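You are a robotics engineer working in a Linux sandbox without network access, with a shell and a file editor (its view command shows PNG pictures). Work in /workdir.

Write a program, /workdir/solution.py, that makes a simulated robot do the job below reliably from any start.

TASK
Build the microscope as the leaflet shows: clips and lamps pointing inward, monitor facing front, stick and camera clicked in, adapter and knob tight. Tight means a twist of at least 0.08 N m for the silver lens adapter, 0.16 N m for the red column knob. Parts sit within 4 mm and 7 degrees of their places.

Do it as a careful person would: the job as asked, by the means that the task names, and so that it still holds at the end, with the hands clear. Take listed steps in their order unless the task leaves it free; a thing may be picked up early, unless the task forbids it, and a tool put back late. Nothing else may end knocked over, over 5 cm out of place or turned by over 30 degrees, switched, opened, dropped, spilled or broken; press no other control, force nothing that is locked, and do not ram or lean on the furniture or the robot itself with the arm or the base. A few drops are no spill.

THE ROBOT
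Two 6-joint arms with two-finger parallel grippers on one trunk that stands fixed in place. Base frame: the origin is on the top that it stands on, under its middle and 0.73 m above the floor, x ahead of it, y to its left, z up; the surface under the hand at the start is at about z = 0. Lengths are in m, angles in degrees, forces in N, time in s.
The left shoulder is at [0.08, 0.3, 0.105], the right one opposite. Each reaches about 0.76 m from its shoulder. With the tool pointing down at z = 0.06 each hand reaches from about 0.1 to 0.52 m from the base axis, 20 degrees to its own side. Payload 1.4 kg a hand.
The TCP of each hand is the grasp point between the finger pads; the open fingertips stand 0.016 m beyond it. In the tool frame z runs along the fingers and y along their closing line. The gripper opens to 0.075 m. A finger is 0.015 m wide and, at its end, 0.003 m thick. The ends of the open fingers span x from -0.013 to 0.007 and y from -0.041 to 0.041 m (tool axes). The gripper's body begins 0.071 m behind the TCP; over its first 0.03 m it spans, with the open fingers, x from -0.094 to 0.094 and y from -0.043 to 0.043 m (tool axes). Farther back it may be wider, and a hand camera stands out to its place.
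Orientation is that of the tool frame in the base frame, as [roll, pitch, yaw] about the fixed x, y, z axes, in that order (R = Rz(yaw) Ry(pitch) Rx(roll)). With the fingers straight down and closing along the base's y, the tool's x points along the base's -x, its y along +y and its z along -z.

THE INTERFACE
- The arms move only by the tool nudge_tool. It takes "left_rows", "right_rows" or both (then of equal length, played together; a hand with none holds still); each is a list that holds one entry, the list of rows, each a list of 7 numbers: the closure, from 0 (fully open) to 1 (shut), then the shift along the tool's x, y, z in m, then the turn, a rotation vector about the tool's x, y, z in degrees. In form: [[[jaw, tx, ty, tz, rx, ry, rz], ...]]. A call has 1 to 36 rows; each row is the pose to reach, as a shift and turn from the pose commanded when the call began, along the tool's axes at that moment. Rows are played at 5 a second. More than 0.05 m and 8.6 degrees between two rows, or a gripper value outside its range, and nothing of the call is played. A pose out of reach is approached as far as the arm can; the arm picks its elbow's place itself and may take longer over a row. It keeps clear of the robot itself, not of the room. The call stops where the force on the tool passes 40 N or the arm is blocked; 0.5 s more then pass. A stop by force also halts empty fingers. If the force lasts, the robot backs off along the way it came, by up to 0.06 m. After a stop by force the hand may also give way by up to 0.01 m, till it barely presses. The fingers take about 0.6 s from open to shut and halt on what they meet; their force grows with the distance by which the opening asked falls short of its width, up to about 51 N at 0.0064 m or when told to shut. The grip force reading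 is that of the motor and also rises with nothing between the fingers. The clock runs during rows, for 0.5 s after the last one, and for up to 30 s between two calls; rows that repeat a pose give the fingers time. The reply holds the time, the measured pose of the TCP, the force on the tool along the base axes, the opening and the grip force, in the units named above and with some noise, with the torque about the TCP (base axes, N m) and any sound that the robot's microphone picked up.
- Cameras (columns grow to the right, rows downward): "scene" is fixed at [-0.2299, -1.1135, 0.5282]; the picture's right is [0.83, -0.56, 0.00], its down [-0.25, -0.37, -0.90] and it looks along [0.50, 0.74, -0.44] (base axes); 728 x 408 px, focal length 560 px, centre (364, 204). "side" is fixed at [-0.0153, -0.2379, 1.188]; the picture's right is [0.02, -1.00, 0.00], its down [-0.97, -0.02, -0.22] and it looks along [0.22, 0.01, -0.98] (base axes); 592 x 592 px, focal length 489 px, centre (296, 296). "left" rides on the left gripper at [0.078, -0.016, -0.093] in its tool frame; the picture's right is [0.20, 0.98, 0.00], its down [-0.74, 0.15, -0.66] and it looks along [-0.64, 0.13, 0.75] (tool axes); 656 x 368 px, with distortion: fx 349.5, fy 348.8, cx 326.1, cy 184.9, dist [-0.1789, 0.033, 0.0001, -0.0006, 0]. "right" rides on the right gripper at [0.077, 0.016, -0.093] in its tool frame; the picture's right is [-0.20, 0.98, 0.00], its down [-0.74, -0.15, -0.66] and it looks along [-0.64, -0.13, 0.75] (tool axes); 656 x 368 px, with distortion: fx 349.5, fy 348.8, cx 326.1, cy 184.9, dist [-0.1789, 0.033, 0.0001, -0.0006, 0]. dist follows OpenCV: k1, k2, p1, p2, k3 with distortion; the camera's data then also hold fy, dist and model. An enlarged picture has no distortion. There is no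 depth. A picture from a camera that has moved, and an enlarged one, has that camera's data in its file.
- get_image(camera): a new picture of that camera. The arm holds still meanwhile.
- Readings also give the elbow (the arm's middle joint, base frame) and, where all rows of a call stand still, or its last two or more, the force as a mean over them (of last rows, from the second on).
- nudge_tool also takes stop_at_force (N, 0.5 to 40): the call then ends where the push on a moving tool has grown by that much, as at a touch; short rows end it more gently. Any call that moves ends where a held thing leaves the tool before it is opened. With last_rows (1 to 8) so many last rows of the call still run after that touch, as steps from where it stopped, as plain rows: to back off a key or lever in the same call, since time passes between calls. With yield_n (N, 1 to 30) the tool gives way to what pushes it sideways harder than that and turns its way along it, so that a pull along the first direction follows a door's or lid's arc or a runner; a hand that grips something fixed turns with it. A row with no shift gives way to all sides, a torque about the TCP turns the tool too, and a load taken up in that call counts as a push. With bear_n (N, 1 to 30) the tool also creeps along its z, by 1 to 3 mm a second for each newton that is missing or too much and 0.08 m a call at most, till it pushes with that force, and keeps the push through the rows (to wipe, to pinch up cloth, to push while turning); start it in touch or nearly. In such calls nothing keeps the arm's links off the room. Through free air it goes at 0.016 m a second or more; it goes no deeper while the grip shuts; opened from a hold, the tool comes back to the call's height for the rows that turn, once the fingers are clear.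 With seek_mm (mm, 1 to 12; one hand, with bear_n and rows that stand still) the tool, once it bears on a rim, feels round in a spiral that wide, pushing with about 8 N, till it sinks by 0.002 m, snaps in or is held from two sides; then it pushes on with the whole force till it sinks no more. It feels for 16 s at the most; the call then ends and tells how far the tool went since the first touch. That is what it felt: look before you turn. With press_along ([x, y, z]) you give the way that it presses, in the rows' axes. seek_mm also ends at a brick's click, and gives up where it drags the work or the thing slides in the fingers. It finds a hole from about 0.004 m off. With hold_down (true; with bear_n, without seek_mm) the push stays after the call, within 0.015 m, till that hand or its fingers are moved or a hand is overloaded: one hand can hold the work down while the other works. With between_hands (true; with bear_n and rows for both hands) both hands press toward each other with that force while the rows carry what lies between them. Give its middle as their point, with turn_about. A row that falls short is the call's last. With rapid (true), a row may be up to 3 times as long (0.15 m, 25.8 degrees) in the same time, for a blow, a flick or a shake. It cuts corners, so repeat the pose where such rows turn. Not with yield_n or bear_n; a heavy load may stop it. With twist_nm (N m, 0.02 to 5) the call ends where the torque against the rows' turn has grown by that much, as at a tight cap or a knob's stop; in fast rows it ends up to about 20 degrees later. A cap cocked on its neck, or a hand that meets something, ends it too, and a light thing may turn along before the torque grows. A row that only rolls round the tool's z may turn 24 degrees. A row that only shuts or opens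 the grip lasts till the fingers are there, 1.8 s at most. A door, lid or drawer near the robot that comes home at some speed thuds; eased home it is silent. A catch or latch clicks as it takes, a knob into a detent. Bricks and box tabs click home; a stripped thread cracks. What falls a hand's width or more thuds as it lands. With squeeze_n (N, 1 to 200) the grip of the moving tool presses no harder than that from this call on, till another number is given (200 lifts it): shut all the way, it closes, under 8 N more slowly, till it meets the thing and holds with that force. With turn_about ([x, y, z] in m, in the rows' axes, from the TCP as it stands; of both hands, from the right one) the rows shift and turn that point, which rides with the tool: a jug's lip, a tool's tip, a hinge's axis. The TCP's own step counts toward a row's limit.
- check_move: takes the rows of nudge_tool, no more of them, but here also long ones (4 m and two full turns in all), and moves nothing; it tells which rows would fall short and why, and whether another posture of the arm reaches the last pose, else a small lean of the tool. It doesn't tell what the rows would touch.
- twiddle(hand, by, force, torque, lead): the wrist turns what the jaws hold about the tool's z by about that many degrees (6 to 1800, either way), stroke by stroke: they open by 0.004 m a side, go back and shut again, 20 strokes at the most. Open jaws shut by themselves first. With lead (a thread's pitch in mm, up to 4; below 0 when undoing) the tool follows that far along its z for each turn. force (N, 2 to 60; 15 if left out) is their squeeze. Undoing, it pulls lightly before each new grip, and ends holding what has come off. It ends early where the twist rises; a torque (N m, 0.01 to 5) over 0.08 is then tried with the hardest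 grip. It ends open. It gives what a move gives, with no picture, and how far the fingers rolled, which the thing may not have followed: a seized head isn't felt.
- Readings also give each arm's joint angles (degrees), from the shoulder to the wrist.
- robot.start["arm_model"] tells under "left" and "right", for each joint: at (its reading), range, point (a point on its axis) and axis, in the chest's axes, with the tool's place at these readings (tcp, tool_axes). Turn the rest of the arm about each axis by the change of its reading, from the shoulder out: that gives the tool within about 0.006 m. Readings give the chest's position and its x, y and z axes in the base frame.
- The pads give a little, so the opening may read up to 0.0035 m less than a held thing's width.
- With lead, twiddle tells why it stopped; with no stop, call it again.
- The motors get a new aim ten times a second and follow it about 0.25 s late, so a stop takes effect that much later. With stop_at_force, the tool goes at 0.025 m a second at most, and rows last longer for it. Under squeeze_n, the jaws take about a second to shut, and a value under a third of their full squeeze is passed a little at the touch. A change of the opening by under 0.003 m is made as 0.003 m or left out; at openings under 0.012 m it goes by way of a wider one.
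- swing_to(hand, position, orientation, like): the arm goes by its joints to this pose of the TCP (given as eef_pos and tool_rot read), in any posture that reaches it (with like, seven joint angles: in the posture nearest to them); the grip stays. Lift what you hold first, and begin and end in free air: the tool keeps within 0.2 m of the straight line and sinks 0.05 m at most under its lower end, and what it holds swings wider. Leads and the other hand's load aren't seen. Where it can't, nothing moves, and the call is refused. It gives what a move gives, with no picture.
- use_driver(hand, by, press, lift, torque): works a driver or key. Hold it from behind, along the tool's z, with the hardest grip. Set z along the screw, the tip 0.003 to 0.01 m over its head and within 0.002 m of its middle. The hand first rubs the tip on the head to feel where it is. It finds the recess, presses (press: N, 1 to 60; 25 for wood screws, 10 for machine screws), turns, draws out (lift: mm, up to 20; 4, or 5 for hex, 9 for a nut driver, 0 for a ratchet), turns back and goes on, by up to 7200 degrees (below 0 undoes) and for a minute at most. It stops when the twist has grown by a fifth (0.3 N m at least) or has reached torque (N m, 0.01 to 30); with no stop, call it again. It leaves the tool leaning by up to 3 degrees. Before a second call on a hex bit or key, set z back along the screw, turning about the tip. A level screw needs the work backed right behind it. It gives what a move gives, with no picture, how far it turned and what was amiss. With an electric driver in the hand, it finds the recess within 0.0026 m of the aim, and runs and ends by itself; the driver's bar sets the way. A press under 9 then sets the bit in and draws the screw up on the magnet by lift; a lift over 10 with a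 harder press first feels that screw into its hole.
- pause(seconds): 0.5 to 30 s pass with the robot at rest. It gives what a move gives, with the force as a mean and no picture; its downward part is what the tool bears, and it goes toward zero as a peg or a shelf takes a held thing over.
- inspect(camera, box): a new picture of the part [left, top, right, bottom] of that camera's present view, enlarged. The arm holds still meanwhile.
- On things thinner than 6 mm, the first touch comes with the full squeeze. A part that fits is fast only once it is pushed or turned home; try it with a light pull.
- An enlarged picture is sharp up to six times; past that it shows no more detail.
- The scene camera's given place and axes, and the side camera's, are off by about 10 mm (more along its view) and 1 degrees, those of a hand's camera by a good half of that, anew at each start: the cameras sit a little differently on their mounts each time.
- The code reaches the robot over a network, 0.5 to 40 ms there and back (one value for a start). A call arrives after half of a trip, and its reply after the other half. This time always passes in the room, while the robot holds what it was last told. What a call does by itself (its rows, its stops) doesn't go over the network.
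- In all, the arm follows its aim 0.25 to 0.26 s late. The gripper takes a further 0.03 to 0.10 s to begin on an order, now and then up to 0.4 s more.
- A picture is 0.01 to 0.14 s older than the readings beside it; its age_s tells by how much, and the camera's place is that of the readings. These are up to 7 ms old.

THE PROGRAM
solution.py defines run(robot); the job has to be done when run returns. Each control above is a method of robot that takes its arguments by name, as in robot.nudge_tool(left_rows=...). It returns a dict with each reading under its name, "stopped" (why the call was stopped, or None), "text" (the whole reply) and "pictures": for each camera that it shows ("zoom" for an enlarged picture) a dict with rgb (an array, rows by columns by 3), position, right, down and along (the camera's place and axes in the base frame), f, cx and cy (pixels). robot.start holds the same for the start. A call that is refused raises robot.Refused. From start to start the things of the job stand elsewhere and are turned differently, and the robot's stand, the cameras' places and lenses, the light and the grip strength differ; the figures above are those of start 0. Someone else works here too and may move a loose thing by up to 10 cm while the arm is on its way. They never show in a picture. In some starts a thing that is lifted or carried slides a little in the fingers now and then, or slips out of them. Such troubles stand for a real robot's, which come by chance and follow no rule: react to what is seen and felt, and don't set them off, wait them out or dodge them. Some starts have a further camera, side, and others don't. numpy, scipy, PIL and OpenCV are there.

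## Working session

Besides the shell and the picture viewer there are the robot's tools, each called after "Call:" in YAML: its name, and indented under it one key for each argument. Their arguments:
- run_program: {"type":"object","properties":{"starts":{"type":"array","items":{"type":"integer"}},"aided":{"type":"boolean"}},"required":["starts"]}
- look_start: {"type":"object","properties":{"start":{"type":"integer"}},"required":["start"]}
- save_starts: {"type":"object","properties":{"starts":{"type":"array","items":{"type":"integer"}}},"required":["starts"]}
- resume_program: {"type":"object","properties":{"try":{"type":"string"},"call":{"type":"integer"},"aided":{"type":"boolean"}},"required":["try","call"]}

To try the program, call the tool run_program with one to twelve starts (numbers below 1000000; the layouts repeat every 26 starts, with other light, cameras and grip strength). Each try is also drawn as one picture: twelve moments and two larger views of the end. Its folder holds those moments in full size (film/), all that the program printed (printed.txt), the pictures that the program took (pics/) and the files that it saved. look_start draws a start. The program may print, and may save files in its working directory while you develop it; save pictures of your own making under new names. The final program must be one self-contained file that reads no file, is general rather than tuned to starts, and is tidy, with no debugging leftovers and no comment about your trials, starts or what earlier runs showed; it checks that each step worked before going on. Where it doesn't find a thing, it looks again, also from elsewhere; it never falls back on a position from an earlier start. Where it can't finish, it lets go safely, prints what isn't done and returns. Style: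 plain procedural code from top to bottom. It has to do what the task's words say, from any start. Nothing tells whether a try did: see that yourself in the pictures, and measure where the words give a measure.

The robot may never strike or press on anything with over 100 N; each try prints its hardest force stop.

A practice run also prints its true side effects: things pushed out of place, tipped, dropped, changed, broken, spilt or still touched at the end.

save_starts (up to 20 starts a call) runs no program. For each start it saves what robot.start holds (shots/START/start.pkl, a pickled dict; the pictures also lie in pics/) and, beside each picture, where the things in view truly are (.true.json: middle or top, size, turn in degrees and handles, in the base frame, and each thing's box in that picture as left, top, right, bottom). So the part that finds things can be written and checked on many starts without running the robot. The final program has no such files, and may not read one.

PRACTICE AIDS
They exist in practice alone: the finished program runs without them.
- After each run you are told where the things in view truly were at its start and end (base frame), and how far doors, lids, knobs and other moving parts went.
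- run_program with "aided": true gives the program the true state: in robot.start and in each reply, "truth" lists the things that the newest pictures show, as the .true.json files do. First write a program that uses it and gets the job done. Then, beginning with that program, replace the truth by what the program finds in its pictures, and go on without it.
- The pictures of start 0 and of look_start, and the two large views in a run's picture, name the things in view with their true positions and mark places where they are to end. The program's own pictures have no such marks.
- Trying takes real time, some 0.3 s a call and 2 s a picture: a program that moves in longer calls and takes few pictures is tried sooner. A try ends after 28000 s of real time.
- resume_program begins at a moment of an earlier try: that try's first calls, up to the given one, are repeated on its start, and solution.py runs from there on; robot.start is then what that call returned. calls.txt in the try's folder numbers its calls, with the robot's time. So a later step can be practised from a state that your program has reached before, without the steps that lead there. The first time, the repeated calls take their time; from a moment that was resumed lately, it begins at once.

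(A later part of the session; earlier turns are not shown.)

Call:
run_program:
  starts: [30,32,33,34,38,39,40,43,70,73,80,57]
  aided: true

```text
start 30: the program ran to its end; ended at 302 s after 124 calls; force stops 0; side effects: ms stage is still touched; picture: runs/038_start30/film.png
truly, at the start (base frame, m): blue stage plate middle [0.173, -0.135, 0.005], turned -68.0 degrees; stage clip middle [0.199, 0.019, 0.007], turned -80.0 degrees; spot lamp middle [0.339, -0.015, 0.051], turned -12.0 degrees; stage clip middle [0.252, 0.021, 0.007], turned -98.0 degrees; spot lamp middle [0.327, -0.073, 0.051], turned -12.0 degrees; long column sleeve middle [0.395, -0.144, 0.039], turned -95.0 degrees; short column sleeve middle [0.398, -0.048, 0.023], turned -76.0 degrees; focus arm middle [0.176, -0.51, 0.014], turned -84.0 degrees; zoom lens middle [0.162, -0.602, 0.046], turned -78.0 degrees; grey monitor bracket middle [0.375, -0.567, 0.011], turned -88.0 degrees; small monitor middle [0.509, -0.594, 0.045], turned -62.0 degrees; red memory stick middle [0.305, -0.128, 0.031], turned -102.0 degrees; silver lens adapter middle [0.17, -0.693, 0.012], turned -96.0 degrees; blue camera middle [0.278, -0.598, 0.021], turned -122.0 degrees; red column knob middle [0.335, -0.693, 0.009], turned -117.0 degrees; white dock middle [0.36, 0.295, 0.026], turned -90.0 degrees
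truly, at the end (base frame, m): blue stage plate middle [0.172, -0.135, 0.005], turned -68.0 degrees; stage clip middle [0.199, 0.019, 0.007], turned -80.0 degrees; spot lamp middle [0.339, -0.015, 0.051], turned -12.0 degrees; stage clip middle [0.252, 0.021, 0.007], turned -98.0 degrees; spot lamp middle [0.327, -0.073, 0.051], turned -12.0 degrees; long column sleeve middle [0.395, -0.144, 0.039], turned -95.0 degrees; short column sleeve middle [0.398, -0.048, 0.023], turned -76.0 degrees; focus arm middle [0.176, -0.51, 0.014], turned -84.0 degrees; zoom lens middle [0.162, -0.602, 0.046], turned -78.0 degrees; grey monitor bracket middle [0.375, -0.567, 0.011], turned -88.0 degrees; small monitor middle [0.509, -0.594, 0.045], turned -62.0 degrees; red memory stick middle [0.305, -0.128, 0.031], turned -102.0 degrees; silver lens adapter middle [0.17, -0.693, 0.012], turned -96.0 degrees; blue camera middle [0.278, -0.598, 0.021], turned -122.0 degrees; red column knob middle [0.335, -0.693, 0.009], turned -117.0 degrees; wooden lamp holder middle [0.316, -0.071, 0.009], turned -102.0 degrees
base [ 265.06 -320.43    0.      0.      0.      0.32]
185, in full
    else: m.run(Spy(robot))
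          ~~~~~^^^^^^^^^^^^
  File "/workdir/dev/micro.py", line 2239, in run
    build(job)
    ~~~~~^^^^^
  File "/workdir/dev/micro.py", line 2206, in build
    persist(job, step)
    ~~~~~~~^^^^^^^^^^^
  File "/workdir/dev/dbg.py", line 121, in g
    def g(*a,**k): f(*a,**k); return f0(*a,**k)
                                     ~~^^^^^^^^
  File "/workdir/dev/micro.py", line 2180, in persist
    return install(job, step)
  File "/workdir/dev/micro.py", line 2141, in install
    arm = fetch(job, step)
  File "/workdir/dev/micro.py", line 2129, in fetch
    carry_out(plan)
    ~~~~~~~~~^^^^^^
  File "/workdir/dev/dbg.py", line 121, in g
    def g(*a,**k): f(*a,**k); return f0(*a,**k)
                                     ~~^^^^^^^^
  File "/workdir/dev/micro.py", line 2113, in carry_out
    take(plan)
    ~~~~^^^^^^
  File "/workdir/dev/micro.py", line 1796, in take
    close_on(arm, name, plan.grip, plan.width)
    ~~~~~~~~^^^^^^^^^^^^^^^^^^^^^^^^^^^^^^^^^^
  File "/workdir/dev/dbg.py", line 117, in g
    def g(*a,**k): r=f0(*a,**k); f(r,*a,**k); return r
                     ~~^^^^^^^^
  File "/workdir/dev/micro.py", line 1712, in close_on
    see_load(arm, carried=False)
    ~~~~~~~~^^^^^^^^^^^^^^^^^^^^
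  File "/workdir/dev/dbg.py", line 117, in g
    def g(*a,**k): r=f0(*a,**k); f(r,*a,**k); return r
                                 ~^^^^^^^^^^
TypeError: trace_in.<locals>.<lambda>() got an unexpected keyword argument 'carried'

real s 492 in calls 264 cpu 62 MB 356

start 32: the program ran to its end; ended at 300 s after 126 calls; force stops 0; side effects: ms stage is still touched; picture: runs/038_start32/film.png
truly, at the start (base frame, m): blue stage plate middle [0.19, -0.121, 0.005], turned -64.0 degrees; stage clip middle [0.185, 0.001, 0.007], turned -83.0 degrees; spot lamp middle [0.297, -0.035, 0.051], turned 12.0 degrees; stage clip middle [0.301, 0.03, 0.007], turned -59.0 degrees; spot lamp middle [0.309, -0.094, 0.051], turned 12.0 degrees; long column sleeve middle [0.406, -0.252, 0.039], turned -101.0 degrees; short column sleeve middle [0.386, -0.179, 0.023], turned -106.0 degrees; focus arm middle [0.183, -0.496, 0.014], turned -70.0 degrees; zoom lens middle [0.172, -0.594, 0.046], turned -68.0 degrees; grey monitor bracket middle [0.471, -0.454, 0.011], turned -86.0 degrees; small monitor middle [0.407, -0.73, 0.045], turned -71.0 degrees; red memory stick middle [0.31, -0.153, 0.031], turned -78.0 degrees; silver lens adapter middle [0.097, -0.639, 0.012], turned -79.0 degrees; blue camera middle [0.302, -0.601, 0.021], turned -84.0 degrees; red column knob middle [0.265, -0.674, 0.009], turned -91.0 degrees; white dock middle [0.36, 0.295, 0.026], turned -90.0 degrees
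truly, at the end (base frame, m): blue stage plate middle [0.189, -0.121, 0.005], turned -64.0 degrees; stage clip middle [0.185, 0.001, 0.007], turned -83.0 degrees; spot lamp middle [0.297, -0.035, 0.051], turned 12.0 degrees; stage clip middle [0.301, 0.03, 0.007], turned -59.0 degrees; spot lamp middle [0.309, -0.094, 0.051], turned 12.0 degrees; long column sleeve middle [0.406, -0.252, 0.039], turned -101.0 degrees; short column sleeve middle [0.386, -0.179, 0.023], turned -106.0 degrees; focus arm middle [0.183, -0.496, 0.014], turned -70.0 degrees; zoom lens middle [0.172, -0.594, 0.046], turned -68.0 degrees; grey monitor bracket middle [0.471, -0.454, 0.011], turned -86.0 degrees; small monitor middle [0.407, -0.73, 0.045], turned -71.0 degrees; red memory stick middle [0.31, -0.153, 0.031], turned -78.0 degrees; silver lens adapter middle [0.097, -0.639, 0.012], turned -79.0 degrees; blue camera middle [0.302, -0.601, 0.021], turned -84.0 degrees; red column knob middle [0.265, -0.674, 0.009], turned -91.0 degrees; wooden lamp holder middle [0.299, -0.096, 0.009], turned -78.0 degrees
base [ 265.33 -320.98    0.      0.      0.      0.17]
185, in full
    else: m.run(Spy(robot))
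          ~~~~~^^^^^^^^^^^^
  File "/workdir/dev/micro.py", line 2239, in run
    build(job)
    ~~~~~^^^^^
  File "/workdir/dev/micro.py", line 2206, in build
    persist(job, step)
    ~~~~~~~^^^^^^^^^^^
  File "/workdir/dev/dbg.py", line 121, in g
    def g(*a,**k): f(*a,**k); return f0(*a,**k)
                                     ~~^^^^^^^^
  File "/workdir/dev/micro.py", line 2180, in persist
    return install(job, step)
  File "/workdir/dev/micro.py", line 2141, in install
    arm = fetch(job, step)
  File "/workdir/dev/micro.py", line 2129, in fetch
    carry_out(plan)
    ~~~~~~~~~^^^^^^
  File "/workdir/dev/dbg.py", line 121, in g
    def g(*a,**k): f(*a,**k); return f0(*a,**k)
                                     ~~^^^^^^^^
  File "/workdir/dev/micro.py", line 2113, in carry_out
    take(plan)
    ~~~~^^^^^^
  File "/workdir/dev/micro.py", line 1796, in take
    close_on(arm, name, plan.grip, plan.width)
    ~~~~~~~~^^^^^^^^^^^^^^^^^^^^^^^^^^^^^^^^^^
  File "/workdir/dev/dbg.py", line 117, in g
    def g(*a,**k): r=f0(*a,**k); f(r,*a,**k); return r
                     ~~^^^^^^^^
  File "/workdir/dev/micro.py", line 1712, in close_on
    see_load(arm, carried=False)
    ~~~~~~~~^^^^^^^^^^^^^^^^^^^^
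  File "/workdir/dev/dbg.py", line 117, in g
    def g(*a,**k): r=f0(*a,**k); f(r,*a,**k); return r
                                 ~^^^^^^^^^^
TypeError: trace_in.<locals>.<lambda>() got an unexpected keyword argument 'carried'

real s 425 in calls 223 cpu 49 MB 341

start 33: the program ran to its end; ended at 317 s after 125 calls; force stops 0; side effects: ms stage is still touched; picture: runs/038_start33/film.png
truly, at the start (base frame, m): blue stage plate middle [0.152, -0.104, 0.005], turned -66.0 degrees; stage clip middle [0.15, 0.014, 0.007], turned -68.0 degrees; spot lamp middle [0.312, -0.052, 0.051], turned -2.0 degrees; stage clip middle [0.283, 0.025, 0.007], turned -77.0 degrees; spot lamp middle [0.31, -0.112, 0.051], turned -2.0 degrees; long column sleeve middle [0.378, -0.153, 0.039], turned -97.0 degrees; short column sleeve middle [0.423, -0.029, 0.023], turned -66.0 degrees; focus arm middle [0.279, -0.509, 0.014], turned -86.0 degrees; zoom lens middle [0.127, -0.577, 0.046], turned -89.0 degrees; grey monitor bracket middle [0.509, -0.437, 0.011], turned -67.0 degrees; small monitor middle [0.498, -0.664, 0.045], turned -74.0 degrees; red memory stick middle [0.297, -0.169, 0.031], turned -92.0 degrees; silver lens adapter middle [0.209, -0.718, 0.012], turned -103.0 degrees; blue camera middle [0.298, -0.581, 0.021], turned -102.0 degrees; red column knob middle [0.329, -0.686, 0.009], turned -86.0 degrees; white dock middle [0.36, 0.295, 0.026], turned -90.0 degrees
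truly, at the end (base frame, m): blue stage plate middle [0.152, -0.103, 0.005], turned -66.0 degrees; stage clip middle [0.15, 0.014, 0.007], turned -68.0 degrees; spot lamp middle [0.312, -0.052, 0.051], turned -2.0 degrees; stage clip middle [0.283, 0.025, 0.007], turned -77.0 degrees; spot lamp middle [0.31, -0.112, 0.051], turned -2.0 degrees; long column sleeve middle [0.378, -0.153, 0.039], turned -97.0 degrees; short column sleeve middle [0.423, -0.029, 0.023], turned -66.0 degrees; focus arm middle [0.279, -0.509, 0.014], turned -86.0 degrees; zoom lens middle [0.127, -0.577, 0.046], turned -89.0 degrees; grey monitor bracket middle [0.509, -0.437, 0.011], turned -67.0 degrees; small monitor middle [0.498, -0.664, 0.045], turned -74.0 degrees; red memory stick middle [0.297, -0.169, 0.031], turned -92.0 degrees; silver lens adapter middle [0.209, -0.718, 0.012], turned -103.0 degrees; blue camera middle [0.298, -0.581, 0.021], turned -102.0 degrees; red column knob middle [0.329, -0.686, 0.009], turned -86.0 degrees; wooden lamp holder middle [0.299, -0.111, 0.009], turned -92.0 degrees
base [ 265.1  -320.59    0.      0.      0.      0.1 ]
185, in full
    else: m.run(Spy(robot))
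          ~~~~~^^^^^^^^^^^^
  File "/workdir/dev/micro.py", line 2239, in run
    build(job)
    ~~~~~^^^^^
  File "/workdir/dev/micro.py", line 2206, in build
    persist(job, step)
    ~~~~~~~^^^^^^^^^^^
  File "/workdir/dev/dbg.py", line 121, in g
    def g(*a,**k): f(*a,**k); return f0(*a,**k)
                                     ~~^^^^^^^^
  File "/workdir/dev/micro.py", line 2180, in persist
    return install(job, step)
  File "/workdir/dev/micro.py", line 2141, in install
    arm = fetch(job, step)
  File "/workdir/dev/micro.py", line 2129, in fetch
    carry_out(plan)
    ~~~~~~~~~^^^^^^
  File "/workdir/dev/dbg.py", line 121, in g
    def g(*a,**k): f(*a,**k); return f0(*a,**k)
                                     ~~^^^^^^^^
  File "/workdir/dev/micro.py", line 2113, in carry_out
    take(plan)
    ~~~~^^^^^^
  File "/workdir/dev/micro.py", line 1796, in take
    close_on(arm, name, plan.grip, plan.width)
    ~~~~~~~~^^^^^^^^^^^^^^^^^^^^^^^^^^^^^^^^^^
  File "/workdir/dev/dbg.py", line 117, in g
    def g(*a,**k): r=f0(*a,**k); f(r,*a,**k); return r
                     ~~^^^^^^^^
  File "/workdir/dev/micro.py", line 1712, in close_on
    see_load(arm, carried=False)
    ~~~~~~~~^^^^^^^^^^^^^^^^^^^^
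  File "/workdir/dev/dbg.py", line 117, in g
    def g(*a,**k): r=f0(*a,**k); f(r,*a,**k); return r
                                 ~^^^^^^^^^^
TypeError: trace_in.<locals>.<lambda>() got an unexpected keyword argument 'carried'

real s 433 in calls 234 cpu 52 MB 321

start 34: the program ran to its end; ended at 305 s after 126 calls; force stops 0; side effects: ms stage is still touched; picture: runs/038_start34/film.png
truly, at the start (base frame, m): blue stage plate middle [0.153, -0.134, 0.005], turned -81.0 degrees; stage clip middle [0.221, 0.048, 0.007], turned -90.0 degrees; spot lamp middle [0.324, -0.018, 0.051], turned 0.0 degrees; stage clip middle [0.258, -0.102, 0.007], turned -124.0 degrees; spot lamp middle [0.324, -0.078, 0.051], turned 0.0 degrees; long column sleeve middle [0.379, -0.131, 0.039], turned -71.0 degrees; short column sleeve middle [0.392, -0.074, 0.023], turned -72.0 degrees; focus arm middle [0.279, -0.471, 0.014], turned -87.0 degrees; zoom lens middle [0.226, -0.584, 0.046], turned -100.0 degrees; grey monitor bracket middle [0.408, -0.535, 0.011], turned -77.0 degrees; small monitor middle [0.431, -0.71, 0.045], turned -61.0 degrees; red memory stick middle [0.314, -0.136, 0.031], turned -90.0 degrees; silver lens adapter middle [0.22, -0.716, 0.012], turned -123.0 degrees; blue camera middle [0.306, -0.56, 0.021], turned -54.0 degrees; red column knob middle [0.339, -0.676, 0.009], turned -103.0 degrees; white dock middle [0.36, 0.295, 0.026], turned -90.0 degrees
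truly, at the end (base frame, m): blue stage plate middle [0.153, -0.134, 0.005], turned -82.0 degrees; stage clip middle [0.221, 0.048, 0.007], turned -90.0 degrees; spot lamp middle [0.324, -0.018, 0.051], turned 0.0 degrees; stage clip middle [0.258, -0.102, 0.007], turned -124.0 degrees; spot lamp middle [0.324, -0.078, 0.051], turned 0.0 degrees; long column sleeve middle [0.379, -0.131, 0.039], turned -71.0 degrees; short column sleeve middle [0.392, -0.074, 0.023], turned -72.0 degrees; focus arm middle [0.279, -0.471, 0.014], turned -87.0 degrees; zoom lens middle [0.226, -0.584, 0.046], turned -100.0 degrees; grey monitor bracket middle [0.408, -0.535, 0.011], turned -77.0 degrees; small monitor middle [0.431, -0.71, 0.045], turned -61.0 degrees; red memory stick middle [0.314, -0.136, 0.031], turned -90.0 degrees; silver lens adapter middle [0.22, -0.716, 0.012], turned -123.0 degrees; blue camera middle [0.306, -0.56, 0.021], turned -54.0 degrees; red column knob middle [0.339, -0.676, 0.009], turned -103.0 degrees; wooden lamp holder middle [0.314, -0.078, 0.009], turned -90.0 degrees
base [ 265.18 -321.96    0.      0.      0.     -0.09]
185, in full
    else: m.run(Spy(robot))
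          ~~~~~^^^^^^^^^^^^
  File "/workdir/dev/micro.py", line 2239, in run
    build(job)
    ~~~~~^^^^^
  File "/workdir/dev/micro.py", line 2206, in build
    persist(job, step)
    ~~~~~~~^^^^^^^^^^^
  File "/workdir/dev/dbg.py", line 121, in g
    def g(*a,**k): f(*a,**k); return f0(*a,**k)
                                     ~~^^^^^^^^
  File "/workdir/dev/micro.py", line 2180, in persist
    return install(job, step)
  File "/workdir/dev/micro.py", line 2141, in install
    arm = fetch(job, step)
  File "/workdir/dev/micro.py", line 2129, in fetch
    carry_out(plan)
    ~~~~~~~~~^^^^^^
  File "/workdir/dev/dbg.py", line 121, in g
    def g(*a,**k): f(*a,**k); return f0(*a,**k)
                                     ~~^^^^^^^^
  File "/workdir/dev/micro.py", line 2113, in carry_out
    take(plan)
    ~~~~^^^^^^
  File "/workdir/dev/micro.py", line 1796, in take
    close_on(arm, name, plan.grip, plan.width)
    ~~~~~~~~^^^^^^^^^^^^^^^^^^^^^^^^^^^^^^^^^^
  File "/workdir/dev/dbg.py", line 117, in g
    def g(*a,**k): r=f0(*a,**k); f(r,*a,**k); return r
                     ~~^^^^^^^^
  File "/workdir/dev/micro.py", line 1712, in close_on
    see_load(arm, carried=False)
    ~~~~~~~~^^^^^^^^^^^^^^^^^^^^
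  File "/workdir/dev/dbg.py", line 117, in g
    def g(*a,**k): r=f0(*a,**k); f(r,*a,**k); return r
                                 ~^^^^^^^^^^
TypeError: trace_in.<locals>.<lambda>() got an unexpected keyword argument 'carried'

real s 472 in calls 239 cpu 59 MB 333

start 38: the program ran to its end; ended at 287 s after 120 calls; force stops 0; side effects: ms stage is still touched; picture: runs/038_start38/film.png
truly, at the start (base frame, m): blue stage plate middle [0.237, -0.126, 0.005], turned -109.0 degrees; stage clip middle [0.117, -0.008, 0.007], turned -98.0 degrees; spot lamp middle [0.33, -0.011, 0.051], turned 5.0 degrees; stage clip middle [0.159, -0.023, 0.007], turned -93.0 degrees; spot lamp middle [0.335, -0.071, 0.051], turned 5.0 degrees; long column sleeve middle [0.395, -0.196, 0.039], turned -116.0 degrees; short column sleeve middle [0.397, -0.141, 0.023], turned -76.0 degrees; focus arm middle [0.167, -0.509, 0.014], turned -89.0 degrees; zoom lens middle [0.112, -0.583, 0.046], turned -67.0 degrees; grey monitor bracket middle [0.435, -0.548, 0.011], turned -108.0 degrees; small monitor middle [0.376, -0.717, 0.045], turned -112.0 degrees; red memory stick middle [0.33, -0.129, 0.031], turned -85.0 degrees; silver lens adapter middle [0.211, -0.702, 0.012], turned -86.0 degrees; blue camera middle [0.266, -0.598, 0.021], turned -109.0 degrees; red column knob middle [0.289, -0.715, 0.009], turned -83.0 degrees; white dock middle [0.36, 0.295, 0.026], turned -90.0 degrees
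truly, at the end (base frame, m): blue stage plate middle [0.236, -0.125, 0.005], turned -109.0 degrees; stage clip middle [0.117, -0.008, 0.007], turned -98.0 degrees; spot lamp middle [0.33, -0.011, 0.051], turned 5.0 degrees; stage clip middle [0.159, -0.023, 0.007], turned -93.0 degrees; spot lamp middle [0.335, -0.071, 0.051], turned 5.0 degrees; long column sleeve middle [0.395, -0.196, 0.039], turned -116.0 degrees; short column sleeve middle [0.397, -0.141, 0.023], turned -76.0 degrees; focus arm middle [0.167, -0.509, 0.014], turned -89.0 degrees; zoom lens middle [0.112, -0.583, 0.046], turned -67.0 degrees; grey monitor bracket middle [0.435, -0.548, 0.011], turned -108.0 degrees; small monitor middle [0.376, -0.717, 0.045], turned -112.0 degrees; red memory stick middle [0.33, -0.129, 0.031], turned -85.0 degrees; silver lens adapter middle [0.211, -0.702, 0.012], turned -86.0 degrees; blue camera middle [0.266, -0.598, 0.021], turned -109.0 degrees; red column knob middle [0.289, -0.715, 0.009], turned -83.0 degrees; wooden lamp holder middle [0.325, -0.072, 0.009], turned -85.0 degrees
base [ 265.21 -320.53    0.      0.      0.      0.25]
185, in full
    else: m.run(Spy(robot))
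          ~~~~~^^^^^^^^^^^^
  File "/workdir/dev/micro.py", line 2239, in run
    build(job)
    ~~~~~^^^^^
  File "/workdir/dev/micro.py", line 2206, in build
    persist(job, step)
    ~~~~~~~^^^^^^^^^^^
  File "/workdir/dev/dbg.py", line 121, in g
    def g(*a,**k): f(*a,**k); return f0(*a,**k)
                                     ~~^^^^^^^^
  File "/workdir/dev/micro.py", line 2180, in persist
    return install(job, step)
  File "/workdir/dev/micro.py", line 2141, in install
    arm = fetch(job, step)
  File "/workdir/dev/micro.py", line 2129, in fetch
    carry_out(plan)
    ~~~~~~~~~^^^^^^
  File "/workdir/dev/dbg.py", line 121, in g
    def g(*a,**k): f(*a,**k); return f0(*a,**k)
                                     ~~^^^^^^^^
  File "/workdir/dev/micro.py", line 2113, in carry_out
    take(plan)
    ~~~~^^^^^^
  File "/workdir/dev/micro.py", line 1796, in take
    close_on(arm, name, plan.grip, plan.width)
    ~~~~~~~~^^^^^^^^^^^^^^^^^^^^^^^^^^^^^^^^^^
  File "/workdir/dev/dbg.py", line 117, in g
    def g(*a,**k): r=f0(*a,**k); f(r,*a,**k); return r
                     ~~^^^^^^^^
  File "/workdir/dev/micro.py", line 1712, in close_on
    see_load(arm, carried=False)
    ~~~~~~~~^^^^^^^^^^^^^^^^^^^^
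  File "/workdir/dev/dbg.py", line 117, in g
    def g(*a,**k): r=f0(*a,**k); f(r,*a,**k); return r
                                 ~^^^^^^^^^^
TypeError: trace_in.<locals>.<lambda>() got an unexpected keyword argument 'carried'

real s 424 in calls 222 cpu 52 MB 343

start 39: the program ran to its end; ended at 328 s after 124 calls; force stops 0; side effects: ms stage is still touched; picture: runs/038_start39/film.png
truly, at the start (base frame, m): blue stage plate middle [0.157, -0.139, 0.005], turned -63.0 degrees; stage clip middle [0.057, -0.091, 0.007], turned -65.0 degrees; spot lamp middle [0.334, -0.056, 0.051], turned -3.0 degrees; stage clip middle [0.184, -0.012, 0.007], turned -96.0 degrees; spot lamp middle [0.331, -0.116, 0.051], turned -3.0 degrees; long column sleeve middle [0.418, -0.194, 0.039], turned -98.0 degrees; short column sleeve middle [0.424, -0.061, 0.023], turned -122.0 degrees; focus arm middle [0.219, -0.476, 0.014], turned -95.0 degrees; zoom lens middle [0.144, -0.572, 0.046], turned -56.0 degrees; grey monitor bracket middle [0.407, -0.47, 0.011], turned -97.0 degrees; small monitor middle [0.472, -0.734, 0.045], turned -111.0 degrees; red memory stick middle [0.318, -0.173, 0.031], turned -93.0 degrees; silver lens adapter middle [0.122, -0.688, 0.012], turned -56.0 degrees; blue camera middle [0.304, -0.585, 0.021], turned -114.0 degrees; red column knob middle [0.272, -0.697, 0.009], turned -51.0 degrees; white dock middle [0.36, 0.295, 0.026], turned -90.0 degrees
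truly, at the end (base frame, m): blue stage plate middle [0.157, -0.139, 0.005], turned -63.0 degrees; stage clip middle [0.057, -0.091, 0.007], turned -65.0 degrees; spot lamp middle [0.334, -0.056, 0.051], turned -3.0 degrees; stage clip middle [0.184, -0.012, 0.007], turned -96.0 degrees; spot lamp middle [0.331, -0.116, 0.051], turned -3.0 degrees; long column sleeve middle [0.418, -0.194, 0.039], turned -98.0 degrees; short column sleeve middle [0.424, -0.061, 0.023], turned -122.0 degrees; focus arm middle [0.219, -0.476, 0.014], turned -95.0 degrees; zoom lens middle [0.144, -0.572, 0.046], turned -56.0 degrees; grey monitor bracket middle [0.407, -0.47, 0.011], turned -97.0 degrees; small monitor middle [0.472, -0.734, 0.045], turned -111.0 degrees; red memory stick middle [0.318, -0.173, 0.031], turned -93.0 degrees; silver lens adapter middle [0.122, -0.688, 0.012], turned -56.0 degrees; blue camera middle [0.304, -0.585, 0.021], turned -114.0 degrees; red column knob middle [0.272, -0.697, 0.009], turned -51.0 degrees; wooden lamp holder middle [0.321, -0.115, 0.009], turned -93.0 degrees
base [ 265.34 -320.25    0.      0.      0.      0.12]
185, in full
    else: m.run(Spy(robot))
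          ~~~~~^^^^^^^^^^^^
  File "/workdir/dev/micro.py", line 2239, in run
    build(job)
    ~~~~~^^^^^
  File "/workdir/dev/micro.py", line 2206, in build
    persist(job, step)
    ~~~~~~~^^^^^^^^^^^
  File "/workdir/dev/dbg.py", line 121, in g
    def g(*a,**k): f(*a,**k); return f0(*a,**k)
                                     ~~^^^^^^^^
  File "/workdir/dev/micro.py", line 2180, in persist
    return install(job, step)
  File "/workdir/dev/micro.py", line 2141, in install
    arm = fetch(job, step)
  File "/workdir/dev/micro.py", line 2129, in fetch
    carry_out(plan)
    ~~~~~~~~~^^^^^^
  File "/workdir/dev/dbg.py", line 121, in g
    def g(*a,**k): f(*a,**k); return f0(*a,**k)
                                     ~~^^^^^^^^
  File "/workdir/dev/micro.py", line 2113, in carry_out
    take(plan)
    ~~~~^^^^^^
  File "/workdir/dev/micro.py", line 1796, in take
    close_on(arm, name, plan.grip, plan.width)
    ~~~~~~~~^^^^^^^^^^^^^^^^^^^^^^^^^^^^^^^^^^
  File "/workdir/dev/dbg.py", line 117, in g
    def g(*a,**k): r=f0(*a,**k); f(r,*a,**k); return r
                     ~~^^^^^^^^
  File "/workdir/dev/micro.py", line 1712, in close_on
    see_load(arm, carried=False)
    ~~~~~~~~^^^^^^^^^^^^^^^^^^^^
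  File "/workdir/dev/dbg.py", line 117, in g
    def g(*a,**k): r=f0(*a,**k); f(r,*a,**k); return r
                                 ~^^^^^^^^^^
TypeError: trace_in.<locals>.<lambda>() got an unexpected keyword argument 'carried'

real s 471 in calls 251 cpu 57 MB 331

start 40: the program ran to its end; ended at 324 s after 127 calls; force stops 0; side effects: ms stage is still touched; picture: runs/038_start40/film.png
truly, at the start (base frame, m): blue stage plate middle [0.189, -0.1, 0.005], turned -83.0 degrees; stage clip middle [0.079, -0.069, 0.007], turned -111.0 degrees; spot lamp middle [0.329, -0.044, 0.051], turned -14.0 degrees; stage clip middle [0.306, 0.025, 0.007], turned -90.0 degrees; spot lamp middle [0.315, -0.102, 0.051], turned -14.0 degrees; long column sleeve middle [0.391, -0.136, 0.039], turned -82.0 degrees; short column sleeve middle [0.403, -0.069, 0.023], turned -75.0 degrees; focus arm middle [0.275, -0.484, 0.014], turned -97.0 degrees; zoom lens middle [0.097, -0.578, 0.046], turned -65.0 degrees; grey monitor bracket middle [0.447, -0.538, 0.011], turned -103.0 degrees; small monitor middle [0.503, -0.718, 0.045], turned -118.0 degrees; red memory stick middle [0.29, -0.156, 0.031], turned -104.0 degrees; silver lens adapter middle [0.205, -0.649, 0.012], turned -68.0 degrees; blue camera middle [0.25, -0.569, 0.021], turned -100.0 degrees; red column knob middle [0.372, -0.659, 0.009], turned -99.0 degrees; white dock middle [0.36, 0.295, 0.026], turned -90.0 degrees
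truly, at the end (base frame, m): blue stage plate middle [0.19, -0.1, 0.005], turned -83.0 degrees; stage clip middle [0.079, -0.069, 0.007], turned -111.0 degrees; spot lamp middle [0.329, -0.044, 0.051], turned -14.0 degrees; stage clip middle [0.306, 0.025, 0.007], turned -90.0 degrees; spot lamp middle [0.315, -0.102, 0.051], turned -14.0 degrees; long column sleeve middle [0.391, -0.136, 0.039], turned -82.0 degrees; short column sleeve middle [0.403, -0.069, 0.023], turned -75.0 degrees; focus arm middle [0.275, -0.484, 0.014], turned -97.0 degrees; zoom lens middle [0.097, -0.578, 0.046], turned -65.0 degrees; grey monitor bracket middle [0.447, -0.538, 0.011], turned -103.0 degrees; small monitor middle [0.503, -0.718, 0.045], turned -118.0 degrees; red memory stick middle [0.29, -0.156, 0.031], turned -104.0 degrees; silver lens adapter middle [0.205, -0.649, 0.012], turned -68.0 degrees; blue camera middle [0.25, -0.569, 0.021], turned -100.0 degrees; red column knob middle [0.372, -0.659, 0.009], turned -99.0 degrees; wooden lamp holder middle [0.304, -0.099, 0.009], turned -104.0 degrees
base [ 265.13 -321.07    0.      0.      0.     -0.22]
185, in full
    else: m.run(Spy(robot))
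          ~~~~~^^^^^^^^^^^^
  File "/workdir/dev/micro.py", line 2239, in run
    build(job)
    ~~~~~^^^^^
  File "/workdir/dev/micro.py", line 2206, in build
    persist(job, step)
    ~~~~~~~^^^^^^^^^^^
  File "/workdir/dev/dbg.py", line 121, in g
    def g(*a,**k): f(*a,**k); return f0(*a,**k)
                                     ~~^^^^^^^^
  File "/workdir/dev/micro.py", line 2180, in persist
    return install(job, step)
  File "/workdir/dev/micro.py", line 2141, in install
    arm = fetch(job, step)
  File "/workdir/dev/micro.py", line 2129, in fetch
    carry_out(plan)
    ~~~~~~~~~^^^^^^
  File "/workdir/dev/dbg.py", line 121, in g
    def g(*a,**k): f(*a,**k); return f0(*a,**k)
                                     ~~^^^^^^^^
  File "/workdir/dev/micro.py", line 2113, in carry_out
    take(plan)
    ~~~~^^^^^^
  File "/workdir/dev/micro.py", line 1796, in take
    close_on(arm, name, plan.grip, plan.width)
    ~~~~~~~~^^^^^^^^^^^^^^^^^^^^^^^^^^^^^^^^^^
  File "/workdir/dev/dbg.py", line 117, in g
    def g(*a,**k): r=f0(*a,**k); f(r,*a,**k); return r
                     ~~^^^^^^^^
  File "/workdir/dev/micro.py", line 1712, in close_on
    see_load(arm, carried=False)
    ~~~~~~~~^^^^^^^^^^^^^^^^^^^^
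  File "/workdir/dev/dbg.py", line 117, in g
    def g(*a,**k): r=f0(*a,**k); f(r,*a,**k); return r
                                 ~^^^^^^^^^^
TypeError: trace_in.<locals>.<lambda>() got an unexpected keyword argument 'carried'

real s 474 in calls 251 cpu 57 MB 327

start 43: the program ran to its end; ended at 336 s after 133 calls; force stops 0; side effects: ms stage is still touched; picture: runs/038_start43/film.png
truly, at the start (base frame, m): blue stage plate middle [0.141, -0.105, 0.005], turned -111.0 degrees; stage clip middle [0.303, 0.026, 0.007], turned -125.0 degrees; spot lamp middle [0.308, -0.048, 0.051], turned 1.0 degrees; stage clip middle [0.235, -0.098, 0.007], turned -59.0 degrees; spot lamp middle [0.309, -0.108, 0.051], turned 1.0 degrees; long column sleeve middle [0.371, -0.155, 0.039], turned -108.0 degrees; short column sleeve middle [0.385, -0.069, 0.023], turned -100.0 degrees; focus arm middle [0.206, -0.527, 0.014], turned -93.0 degrees; zoom lens middle [0.154, -0.605, 0.046], turned -68.0 degrees; grey monitor bracket middle [0.395, -0.564, 0.011], turned -90.0 degrees; small monitor middle [0.477, -0.604, 0.045], turned -105.0 degrees; red memory stick middle [0.3, -0.166, 0.031], turned -89.0 degrees; silver lens adapter middle [0.238, -0.714, 0.012], turned -127.0 degrees; blue camera middle [0.33, -0.504, 0.021], turned -84.0 degrees; red column knob middle [0.233, -0.651, 0.009], turned -122.0 degrees; white dock middle [0.36, 0.295, 0.026], turned -90.0 degrees
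truly, at the end (base frame, m): blue stage plate middle [0.141, -0.105, 0.005], turned -111.0 degrees; stage clip middle [0.303, 0.026, 0.007], turned -125.0 degrees; spot lamp middle [0.308, -0.048, 0.051], turned 1.0 degrees; stage clip middle [0.235, -0.098, 0.007], turned -59.0 degrees; spot lamp middle [0.309, -0.108, 0.051], turned 1.0 degrees; long column sleeve middle [0.371, -0.155, 0.039], turned -108.0 degrees; short column sleeve middle [0.385, -0.069, 0.023], turned -100.0 degrees; focus arm middle [0.206, -0.527, 0.014], turned -93.0 degrees; zoom lens middle [0.154, -0.605, 0.046], turned -68.0 degrees; grey monitor bracket middle [0.395, -0.564, 0.011], turned -90.0 degrees; small monitor middle [0.477, -0.604, 0.045], turned -105.0 degrees; red memory stick middle [0.3, -0.166, 0.031], turned -89.0 degrees; silver lens adapter middle [0.238, -0.714, 0.012], turned -127.0 degrees; blue camera middle [0.33, -0.504, 0.021], turned -84.0 degrees; red column knob middle [0.233, -0.651, 0.009], turned -122.0 degrees; wooden lamp holder middle [0.299, -0.108, 0.009], turned -89.0 degrees
base [ 265.74 -320.5     0.      0.      0.      0.09]
185, in full
    else: m.run(Spy(robot))
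          ~~~~~^^^^^^^^^^^^
  File "/workdir/dev/micro.py", line 2239, in run
    build(job)
    ~~~~~^^^^^
  File "/workdir/dev/micro.py", line 2206, in build
    persist(job, step)
    ~~~~~~~^^^^^^^^^^^
  File "/workdir/dev/dbg.py", line 121, in g
    def g(*a,**k): f(*a,**k); return f0(*a,**k)
                                     ~~^^^^^^^^
  File "/workdir/dev/micro.py", line 2180, in persist
    return install(job, step)
  File "/workdir/dev/micro.py", line 2141, in install
    arm = fetch(job, step)
  File "/workdir/dev/micro.py", line 2129, in fetch
    carry_out(plan)
    ~~~~~~~~~^^^^^^
  File "/workdir/dev/dbg.py", line 121, in g
    def g(*a,**k): f(*a,**k); return f0(*a,**k)
                                     ~~^^^^^^^^
  File "/workdir/dev/micro.py", line 2113, in carry_out
    take(plan)
    ~~~~^^^^^^
  File "/workdir/dev/micro.py", line 1796, in take
    close_on(arm, name, plan.grip, plan.width)
    ~~~~~~~~^^^^^^^^^^^^^^^^^^^^^^^^^^^^^^^^^^
  File "/workdir/dev/dbg.py", line 117, in g
    def g(*a,**k): r=f0(*a,**k); f(r,*a,**k); return r
                     ~~^^^^^^^^
  File "/workdir/dev/micro.py", line 1712, in close_on
    see_load(arm, carried=False)
    ~~~~~~~~^^^^^^^^^^^^^^^^^^^^
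  File "/workdir/dev/dbg.py", line 117, in g
    def g(*a,**k): r=f0(*a,**k); f(r,*a,**k); return r
                                 ~^^^^^^^^^^
TypeError: trace_in.<locals>.<lambda>() got an unexpected keyword argument 'carried'

real s 496 in calls 284 cpu 58 MB 347

start 70: the program ran to its end; ended at 420 s after 171 calls; force stops 0; side effects: ms stage is still touched; picture: runs/038_start70/film.png
truly, at the start (base frame, m): blue stage plate middle [0.257, 0.123, 0.005], turned -80.0 degrees; stage clip middle [0.177, 0.234, 0.007], turned -125.0 degrees; spot lamp middle [0.377, 0.249, 0.051], turned 1.0 degrees; stage clip middle [0.242, 0.256, 0.007], turned -76.0 degrees; spot lamp middle [0.379, 0.189, 0.051], turned 1.0 degrees; long column sleeve middle [0.451, 0.12, 0.039], turned -106.0 degrees; short column sleeve middle [0.435, 0.193, 0.023], turned -105.0 degrees; focus arm middle [0.194, -0.218, 0.014], turned -97.0 degrees; zoom lens middle [0.165, -0.323, 0.046], turned -90.0 degrees; grey monitor bracket middle [0.506, -0.208, 0.011], turned -96.0 degrees; small monitor middle [0.524, -0.378, 0.045], turned -82.0 degrees; red memory stick middle [0.369, 0.131, 0.031], turned -89.0 degrees; silver lens adapter middle [0.254, -0.315, 0.012], turned -88.0 degrees; blue camera middle [0.349, -0.325, 0.021], turned -79.0 degrees; red column knob middle [0.305, -0.453, 0.009], turned -93.0 degrees; black divider middle [0.397, 0.402, 0.036], turned 0.0 degrees
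truly, at the end (base frame, m): blue stage plate middle [0.258, 0.123, 0.005], turned -81.0 degrees; stage clip middle [0.177, 0.234, 0.007], turned -125.0 degrees; spot lamp middle [0.377, 0.249, 0.051], turned 1.0 degrees; stage clip middle [0.242, 0.256, 0.007], turned -76.0 degrees; spot lamp middle [0.379, 0.189, 0.051], turned 1.0 degrees; long column sleeve middle [0.451, 0.12, 0.039], turned -106.0 degrees; short column sleeve middle [0.435, 0.193, 0.023], turned -105.0 degrees; focus arm middle [0.194, -0.218, 0.014], turned -97.0 degrees; zoom lens middle [0.165, -0.323, 0.046], turned -90.0 degrees; grey monitor bracket middle [0.506, -0.208, 0.011], turned -96.0 degrees; small monitor middle [0.524, -0.378, 0.045], turned -82.0 degrees; red memory stick middle [0.369, 0.131, 0.031], turned -89.0 degrees; silver lens adapter middle [0.254, -0.315, 0.012], turned -88.0 degrees; blue camera middle [0.349, -0.325, 0.021], turned -79.0 degrees; red column knob middle [0.305, -0.453, 0.009], turned -93.0 degrees; wooden lamp holder middle [0.368, 0.189, 0.009], turned -89.0 degrees
base [315.39 -70.09   0.     0.     0.    -0.19]
185, in full
    else: m.run(Spy(robot))
          ~~~~~^^^^^^^^^^^^
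  File "/workdir/dev/micro.py", line 2239, in run
    build(job)
    ~~~~~^^^^^
  File "/workdir/dev/micro.py", line 2206, in build
    persist(job, step)
    ~~~~~~~^^^^^^^^^^^
  File "/workdir/dev/dbg.py", line 121, in g
    def g(*a,**k): f(*a,**k); return f0(*a,**k)
                                     ~~^^^^^^^^
  File "/workdir/dev/micro.py", line 2180, in persist
    return install(job, step)
  File "/workdir/dev/micro.py", line 2141, in install
    arm = fetch(job, step)
  File "/workdir/dev/micro.py", line 2129, in fetch
    carry_out(plan)
    ~~~~~~~~~^^^^^^
  File "/workdir/dev/dbg.py", line 121, in g
    def g(*a,**k): f(*a,**k); return f0(*a,**k)
                                     ~~^^^^^^^^
  File "/workdir/dev/micro.py", line 2113, in carry_out
    take(plan)
    ~~~~^^^^^^
  File "/workdir/dev/micro.py", line 1796, in take
    close_on(arm, name, plan.grip, plan.width)
    ~~~~~~~~^^^^^^^^^^^^^^^^^^^^^^^^^^^^^^^^^^
  File "/workdir/dev/dbg.py", line 117, in g
    def g(*a,**k): r=f0(*a,**k); f(r,*a,**k); return r
                     ~~^^^^^^^^
  File "/workdir/dev/micro.py", line 1712, in close_on
    see_load(arm, carried=False)
    ~~~~~~~~^^^^^^^^^^^^^^^^^^^^
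  File "/workdir/dev/dbg.py", line 117, in g
    def g(*a,**k): r=f0(*a,**k); f(r,*a,**k); return r
                                 ~^^^^^^^^^^
TypeError: trace_in.<locals>.<lambda>() got an unexpected keyword argument 'carried'

real s 577 in calls 331 cpu 75 MB 397

start 73: the program ran to its end; ended at 382 s after 148 calls; force stops 0; side effects: ms stage is still touched; picture: runs/038_start73/film.png
truly, at the start (base frame, m): blue stage plate middle [0.164, 0.024, 0.005], turned -89.0 degrees; stage clip middle [0.269, 0.124, 0.007], turned -108.0 degrees; spot lamp middle [0.39, 0.235, 0.051], turned -15.0 degrees; stage clip middle [0.276, 0.236, 0.007], turned -69.0 degrees; spot lamp middle [0.375, 0.177, 0.051], turned -15.0 degrees; long column sleeve middle [0.451, 0.062, 0.039], turned -125.0 degrees; short column sleeve middle [0.45, 0.16, 0.023], turned -96.0 degrees; focus arm middle [0.253, -0.237, 0.014], turned -81.0 degrees; zoom lens middle [0.165, -0.325, 0.046], turned -126.0 degrees; grey monitor bracket middle [0.508, -0.238, 0.011], turned -65.0 degrees; small monitor middle [0.409, -0.451, 0.045], turned -87.0 degrees; red memory stick middle [0.35, 0.124, 0.031], turned -105.0 degrees; silver lens adapter middle [0.244, -0.37, 0.012], turned -128.0 degrees; blue camera middle [0.378, -0.315, 0.021], turned -115.0 degrees; red column knob middle [0.309, -0.447, 0.009], turned -112.0 degrees; black divider middle [0.397, 0.402, 0.036], turned 0.0 degrees
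truly, at the end (base frame, m): blue stage plate middle [0.175, 0.084, 0.005], turned -90.0 degrees; stage clip middle [0.269, 0.124, 0.007], turned -108.0 degrees; spot lamp middle [0.39, 0.235, 0.051], turned -15.0 degrees; stage clip middle [0.276, 0.236, 0.007], turned -69.0 degrees; spot lamp middle [0.375, 0.177, 0.051], turned -15.0 degrees; long column sleeve middle [0.451, 0.062, 0.039], turned -125.0 degrees; short column sleeve middle [0.45, 0.16, 0.023], turned -96.0 degrees; focus arm middle [0.253, -0.237, 0.014], turned -81.0 degrees; zoom lens middle [0.165, -0.325, 0.046], turned -126.0 degrees; grey monitor bracket middle [0.508, -0.238, 0.011], turned -65.0 degrees; small monitor middle [0.409, -0.451, 0.045], turned -87.0 degrees; red memory stick middle [0.35, 0.124, 0.031], turned -105.0 degrees; silver lens adapter middle [0.244, -0.37, 0.012], turned -128.0 degrees; blue camera middle [0.378, -0.315, 0.021], turned -115.0 degrees; red column knob middle [0.309, -0.447, 0.009], turned -112.0 degrees; wooden lamp holder middle [0.364, 0.18, 0.009], turned -105.0 degrees
base [314.9  -69.53   0.     0.     0.    -0.24]
[123] >> Fitting the plate: the plate is not where it was.
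   [131] BASE [ 0.1 -0.3 -0.2 -0.   0.2 -0. ] 0.64
[138] found again plate [177.  84.  -0.  -0.  -0. -90.] err=[ 0.5  0.3 -0. ] tilt=[0.  0.1] yaw=0.0
185, in full
    else: m.run(Spy(robot))
          ~~~~~^^^^^^^^^^^^
  File "/workdir/dev/micro.py", line 2239, in run
    build(job)
    ~~~~~^^^^^
  File "/workdir/dev/micro.py", line 2206, in build
    persist(job, step)
    ~~~~~~~^^^^^^^^^^^
  File "/workdir/dev/dbg.py", line 121, in g
    def g(*a,**k): f(*a,**k); return f0(*a,**k)
                                     ~~^^^^^^^^
  File "/workdir/dev/micro.py", line 2180, in persist
    return install(job, step)
  File "/workdir/dev/micro.py", line 2141, in install
    arm = fetch(job, step)
  File "/workdir/dev/micro.py", line 2129, in fetch
    carry_out(plan)
    ~~~~~~~~~^^^^^^
  File "/workdir/dev/dbg.py", line 121, in g
    def g(*a,**k): f(*a,**k); return f0(*a,**k)
                                     ~~^^^^^^^^
  File "/workdir/dev/micro.py", line 2113, in carry_out
    take(plan)
    ~~~~^^^^^^
  File "/workdir/dev/micro.py", line 1796, in take
    close_on(arm, name, plan.grip, plan.width)
    ~~~~~~~~^^^^^^^^^^^^^^^^^^^^^^^^^^^^^^^^^^
  File "/workdir/dev/dbg.py", line 117, in g
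    def g(*a,**k): r=f0(*a,**k); f(r,*a,**k); return r
                     ~~^^^^^^^^
  File "/workdir/dev/micro.py", line 1712, in close_on
    see_load(arm, carried=False)
    ~~~~~~~~^^^^^^^^^^^^^^^^^^^^
  File "/workdir/dev/dbg.py", line 117, in g
    def g(*a,**k): r=f0(*a,**k); f(r,*a,**k); return r
                                 ~^^^^^^^^^^
TypeError: trace_in.<locals>.<lambda>() got an unexpected keyword argument 'carried'

real s 490 in calls 280 cpu 63 MB 337

start 80: the program ran to its end; ended at 309 s after 126 calls; force stops 0; side effects: ms stage is still touched; picture: runs/038_start80/film.png
truly, at the start (base frame, m): blue stage plate middle [0.182, -0.127, 0.005], turned -90.0 degrees; stage clip middle [0.115, -0.055, 0.007], turned -82.0 degrees; spot lamp middle [0.294, -0.023, 0.051], turned -2.0 degrees; stage clip middle [0.202, -0.034, 0.007], turned -123.0 degrees; spot lamp middle [0.291, -0.083, 0.051], turned -2.0 degrees; long column sleeve middle [0.357, -0.131, 0.039], turned -86.0 degrees; short column sleeve middle [0.367, -0.076, 0.023], turned -105.0 degrees; focus arm middle [0.271, -0.511, 0.014], turned -95.0 degrees; zoom lens middle [0.112, -0.507, 0.046], turned -72.0 degrees; grey monitor bracket middle [0.4, -0.582, 0.011], turned -73.0 degrees; small monitor middle [0.5, -0.585, 0.045], turned -99.0 degrees; red memory stick middle [0.279, -0.14, 0.031], turned -92.0 degrees; silver lens adapter middle [0.093, -0.664, 0.012], turned -102.0 degrees; blue camera middle [0.211, -0.594, 0.021], turned -76.0 degrees; red column knob middle [0.282, -0.717, 0.009], turned -73.0 degrees; white dock middle [0.36, 0.295, 0.026], turned -90.0 degrees
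truly, at the end (base frame, m): blue stage plate middle [0.182, -0.127, 0.005], turned -90.0 degrees; stage clip middle [0.115, -0.055, 0.007], turned -82.0 degrees; spot lamp middle [0.294, -0.023, 0.051], turned -2.0 degrees; stage clip middle [0.202, -0.034, 0.007], turned -123.0 degrees; spot lamp middle [0.291, -0.083, 0.051], turned -2.0 degrees; long column sleeve middle [0.357, -0.131, 0.039], turned -86.0 degrees; short column sleeve middle [0.367, -0.076, 0.023], turned -105.0 degrees; focus arm middle [0.271, -0.511, 0.014], turned -95.0 degrees; zoom lens middle [0.112, -0.507, 0.046], turned -72.0 degrees; grey monitor bracket middle [0.4, -0.582, 0.011], turned -73.0 degrees; small monitor middle [0.5, -0.585, 0.045], turned -99.0 degrees; red memory stick middle [0.279, -0.14, 0.031], turned -92.0 degrees; silver lens adapter middle [0.093, -0.664, 0.012], turned -102.0 degrees; blue camera middle [0.211, -0.594, 0.021], turned -76.0 degrees; red column knob middle [0.282, -0.717, 0.009], turned -73.0 degrees; wooden lamp holder middle [0.281, -0.082, 0.009], turned -92.0 degrees
base [ 265.   -320.88    0.      0.      0.      0.16]
185, in full
    else: m.run(Spy(robot))
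          ~~~~~^^^^^^^^^^^^
  File "/workdir/dev/micro.py", line 2239, in run
    build(job)
    ~~~~~^^^^^
  File "/workdir/dev/micro.py", line 2206, in build
    persist(job, step)
    ~~~~~~~^^^^^^^^^^^
  File "/workdir/dev/dbg.py", line 121, in g
    def g(*a,**k): f(*a,**k); return f0(*a,**k)
                                     ~~^^^^^^^^
  File "/workdir/dev/micro.py", line 2180, in persist
    return install(job, step)
  File "/workdir/dev/micro.py", line 2141, in install
    arm = fetch(job, step)
  File "/workdir/dev/micro.py", line 2129, in fetch
    carry_out(plan)
    ~~~~~~~~~^^^^^^
  File "/workdir/dev/dbg.py", line 121, in g
    def g(*a,**k): f(*a,**k); return f0(*a,**k)
                                     ~~^^^^^^^^
  File "/workdir/dev/micro.py", line 2113, in carry_out
    take(plan)
    ~~~~^^^^^^
  File "/workdir/dev/micro.py", line 1796, in take
    close_on(arm, name, plan.grip, plan.width)
    ~~~~~~~~^^^^^^^^^^^^^^^^^^^^^^^^^^^^^^^^^^
  File "/workdir/dev/dbg.py", line 117, in g
    def g(*a,**k): r=f0(*a,**k); f(r,*a,**k); return r
                     ~~^^^^^^^^
  File "/workdir/dev/micro.py", line 1712, in close_on
    see_load(arm, carried=False)
    ~~~~~~~~^^^^^^^^^^^^^^^^^^^^
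  File "/workdir/dev/dbg.py", line 117, in g
    def g(*a,**k): r=f0(*a,**k); f(r,*a,**k); return r
                                 ~^^^^^^^^^^
TypeError: trace_in.<locals>.<lambda>() got an unexpected keyword argument 'carried'

real s 452 in calls 236 cpu 60 MB 320

start 57: the program ran to its end; ended at 327 s after 130 calls; force stops 0; side effects: ms stage is still touched; picture: runs/038_start57/film.png
truly, at the start (base frame, m): blue stage plate middle [0.239, -0.052, 0.005], turned -115.0 degrees; stage clip middle [0.315, -0.026, 0.007], turned -84.0 degrees; spot lamp middle [0.385, -0.008, 0.051], turned -1.0 degrees; stage clip middle [0.218, 0.074, 0.007], turned -63.0 degrees; spot lamp middle [0.384, -0.068, 0.051], turned -1.0 degrees; long column sleeve middle [0.431, -0.137, 0.039], turned -96.0 degrees; short column sleeve middle [0.438, 0.037, 0.023], turned -105.0 degrees; focus arm middle [0.243, -0.434, 0.014], turned -98.0 degrees; zoom lens middle [0.191, -0.536, 0.046], turned -70.0 degrees; grey monitor bracket middle [0.548, -0.409, 0.011], turned -92.0 degrees; small monitor middle [0.532, -0.579, 0.045], turned -56.0 degrees; red memory stick middle [0.373, -0.126, 0.031], turned -91.0 degrees; silver lens adapter middle [0.268, -0.636, 0.012], turned -79.0 degrees; blue camera middle [0.274, -0.517, 0.021], turned -85.0 degrees; red column knob middle [0.35, -0.529, 0.009], turned -106.0 degrees; white dock middle [0.41, 0.345, 0.026], turned -90.0 degrees
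truly, at the end (base frame, m): blue stage plate middle [0.239, -0.052, 0.005], turned -115.0 degrees; stage clip middle [0.315, -0.026, 0.007], turned -84.0 degrees; spot lamp middle [0.385, -0.008, 0.051], turned -1.0 degrees; stage clip middle [0.218, 0.074, 0.007], turned -63.0 degrees; spot lamp middle [0.384, -0.068, 0.051], turned -1.0 degrees; long column sleeve middle [0.431, -0.137, 0.039], turned -96.0 degrees; short column sleeve middle [0.438, 0.037, 0.023], turned -105.0 degrees; focus arm middle [0.243, -0.434, 0.014], turned -98.0 degrees; zoom lens middle [0.191, -0.536, 0.046], turned -70.0 degrees; grey monitor bracket middle [0.548, -0.409, 0.011], turned -92.0 degrees; small monitor middle [0.532, -0.579, 0.045], turned -56.0 degrees; red memory stick middle [0.373, -0.126, 0.031], turned -91.0 degrees; silver lens adapter middle [0.268, -0.636, 0.012], turned -79.0 degrees; blue camera middle [0.274, -0.517, 0.021], turned -85.0 degrees; red column knob middle [0.35, -0.529, 0.009], turned -106.0 degrees; wooden lamp holder middle [0.374, -0.068, 0.009], turned -91.0 degrees
base [ 314.68 -270.37    0.      0.      0.      0.04]
185, in full
    else: m.run(Spy(robot))
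          ~~~~~^^^^^^^^^^^^
  File "/workdir/dev/micro.py", line 2239, in run
    build(job)
    ~~~~~^^^^^
  File "/workdir/dev/micro.py", line 2206, in build
    persist(job, step)
    ~~~~~~~^^^^^^^^^^^
  File "/workdir/dev/dbg.py", line 121, in g
    def g(*a,**k): f(*a,**k); return f0(*a,**k)
                                     ~~^^^^^^^^
  File "/workdir/dev/micro.py", line 2180, in persist
    return install(job, step)
  File "/workdir/dev/micro.py", line 2141, in install
    arm = fetch(job, step)
  File "/workdir/dev/micro.py", line 2129, in fetch
    carry_out(plan)
    ~~~~~~~~~^^^^^^
  File "/workdir/dev/dbg.py", line 121, in g
    def g(*a,**k): f(*a,**k); return f0(*a,**k)
                                     ~~^^^^^^^^
  File "/workdir/dev/micro.py", line 2113, in carry_out
    take(plan)
    ~~~~^^^^^^
  File "/workdir/dev/micro.py", line 1796, in take
    close_on(arm, name, plan.grip, plan.width)
    ~~~~~~~~^^^^^^^^^^^^^^^^^^^^^^^^^^^^^^^^^^
  File "/workdir/dev/dbg.py", line 117, in g
    def g(*a,**k): r=f0(*a,**k); f(r,*a,**k); return r
                     ~~^^^^^^^^
  File "/workdir/dev/micro.py", line 1712, in close_on
    see_load(arm, carried=False)
    ~~~~~~~~^^^^^^^^^^^^^^^^^^^^
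  File "/workdir/dev/dbg.py", line 117, in g
    def g(*a,**k): r=f0(*a,**k); f(r,*a,**k); return r
                                 ~^^^^^^^^^^
TypeError: trace_in.<locals>.<lambda>() got an unexpected keyword argument 'carried'

real s 486 in calls 277 cpu 60 MB 354
```

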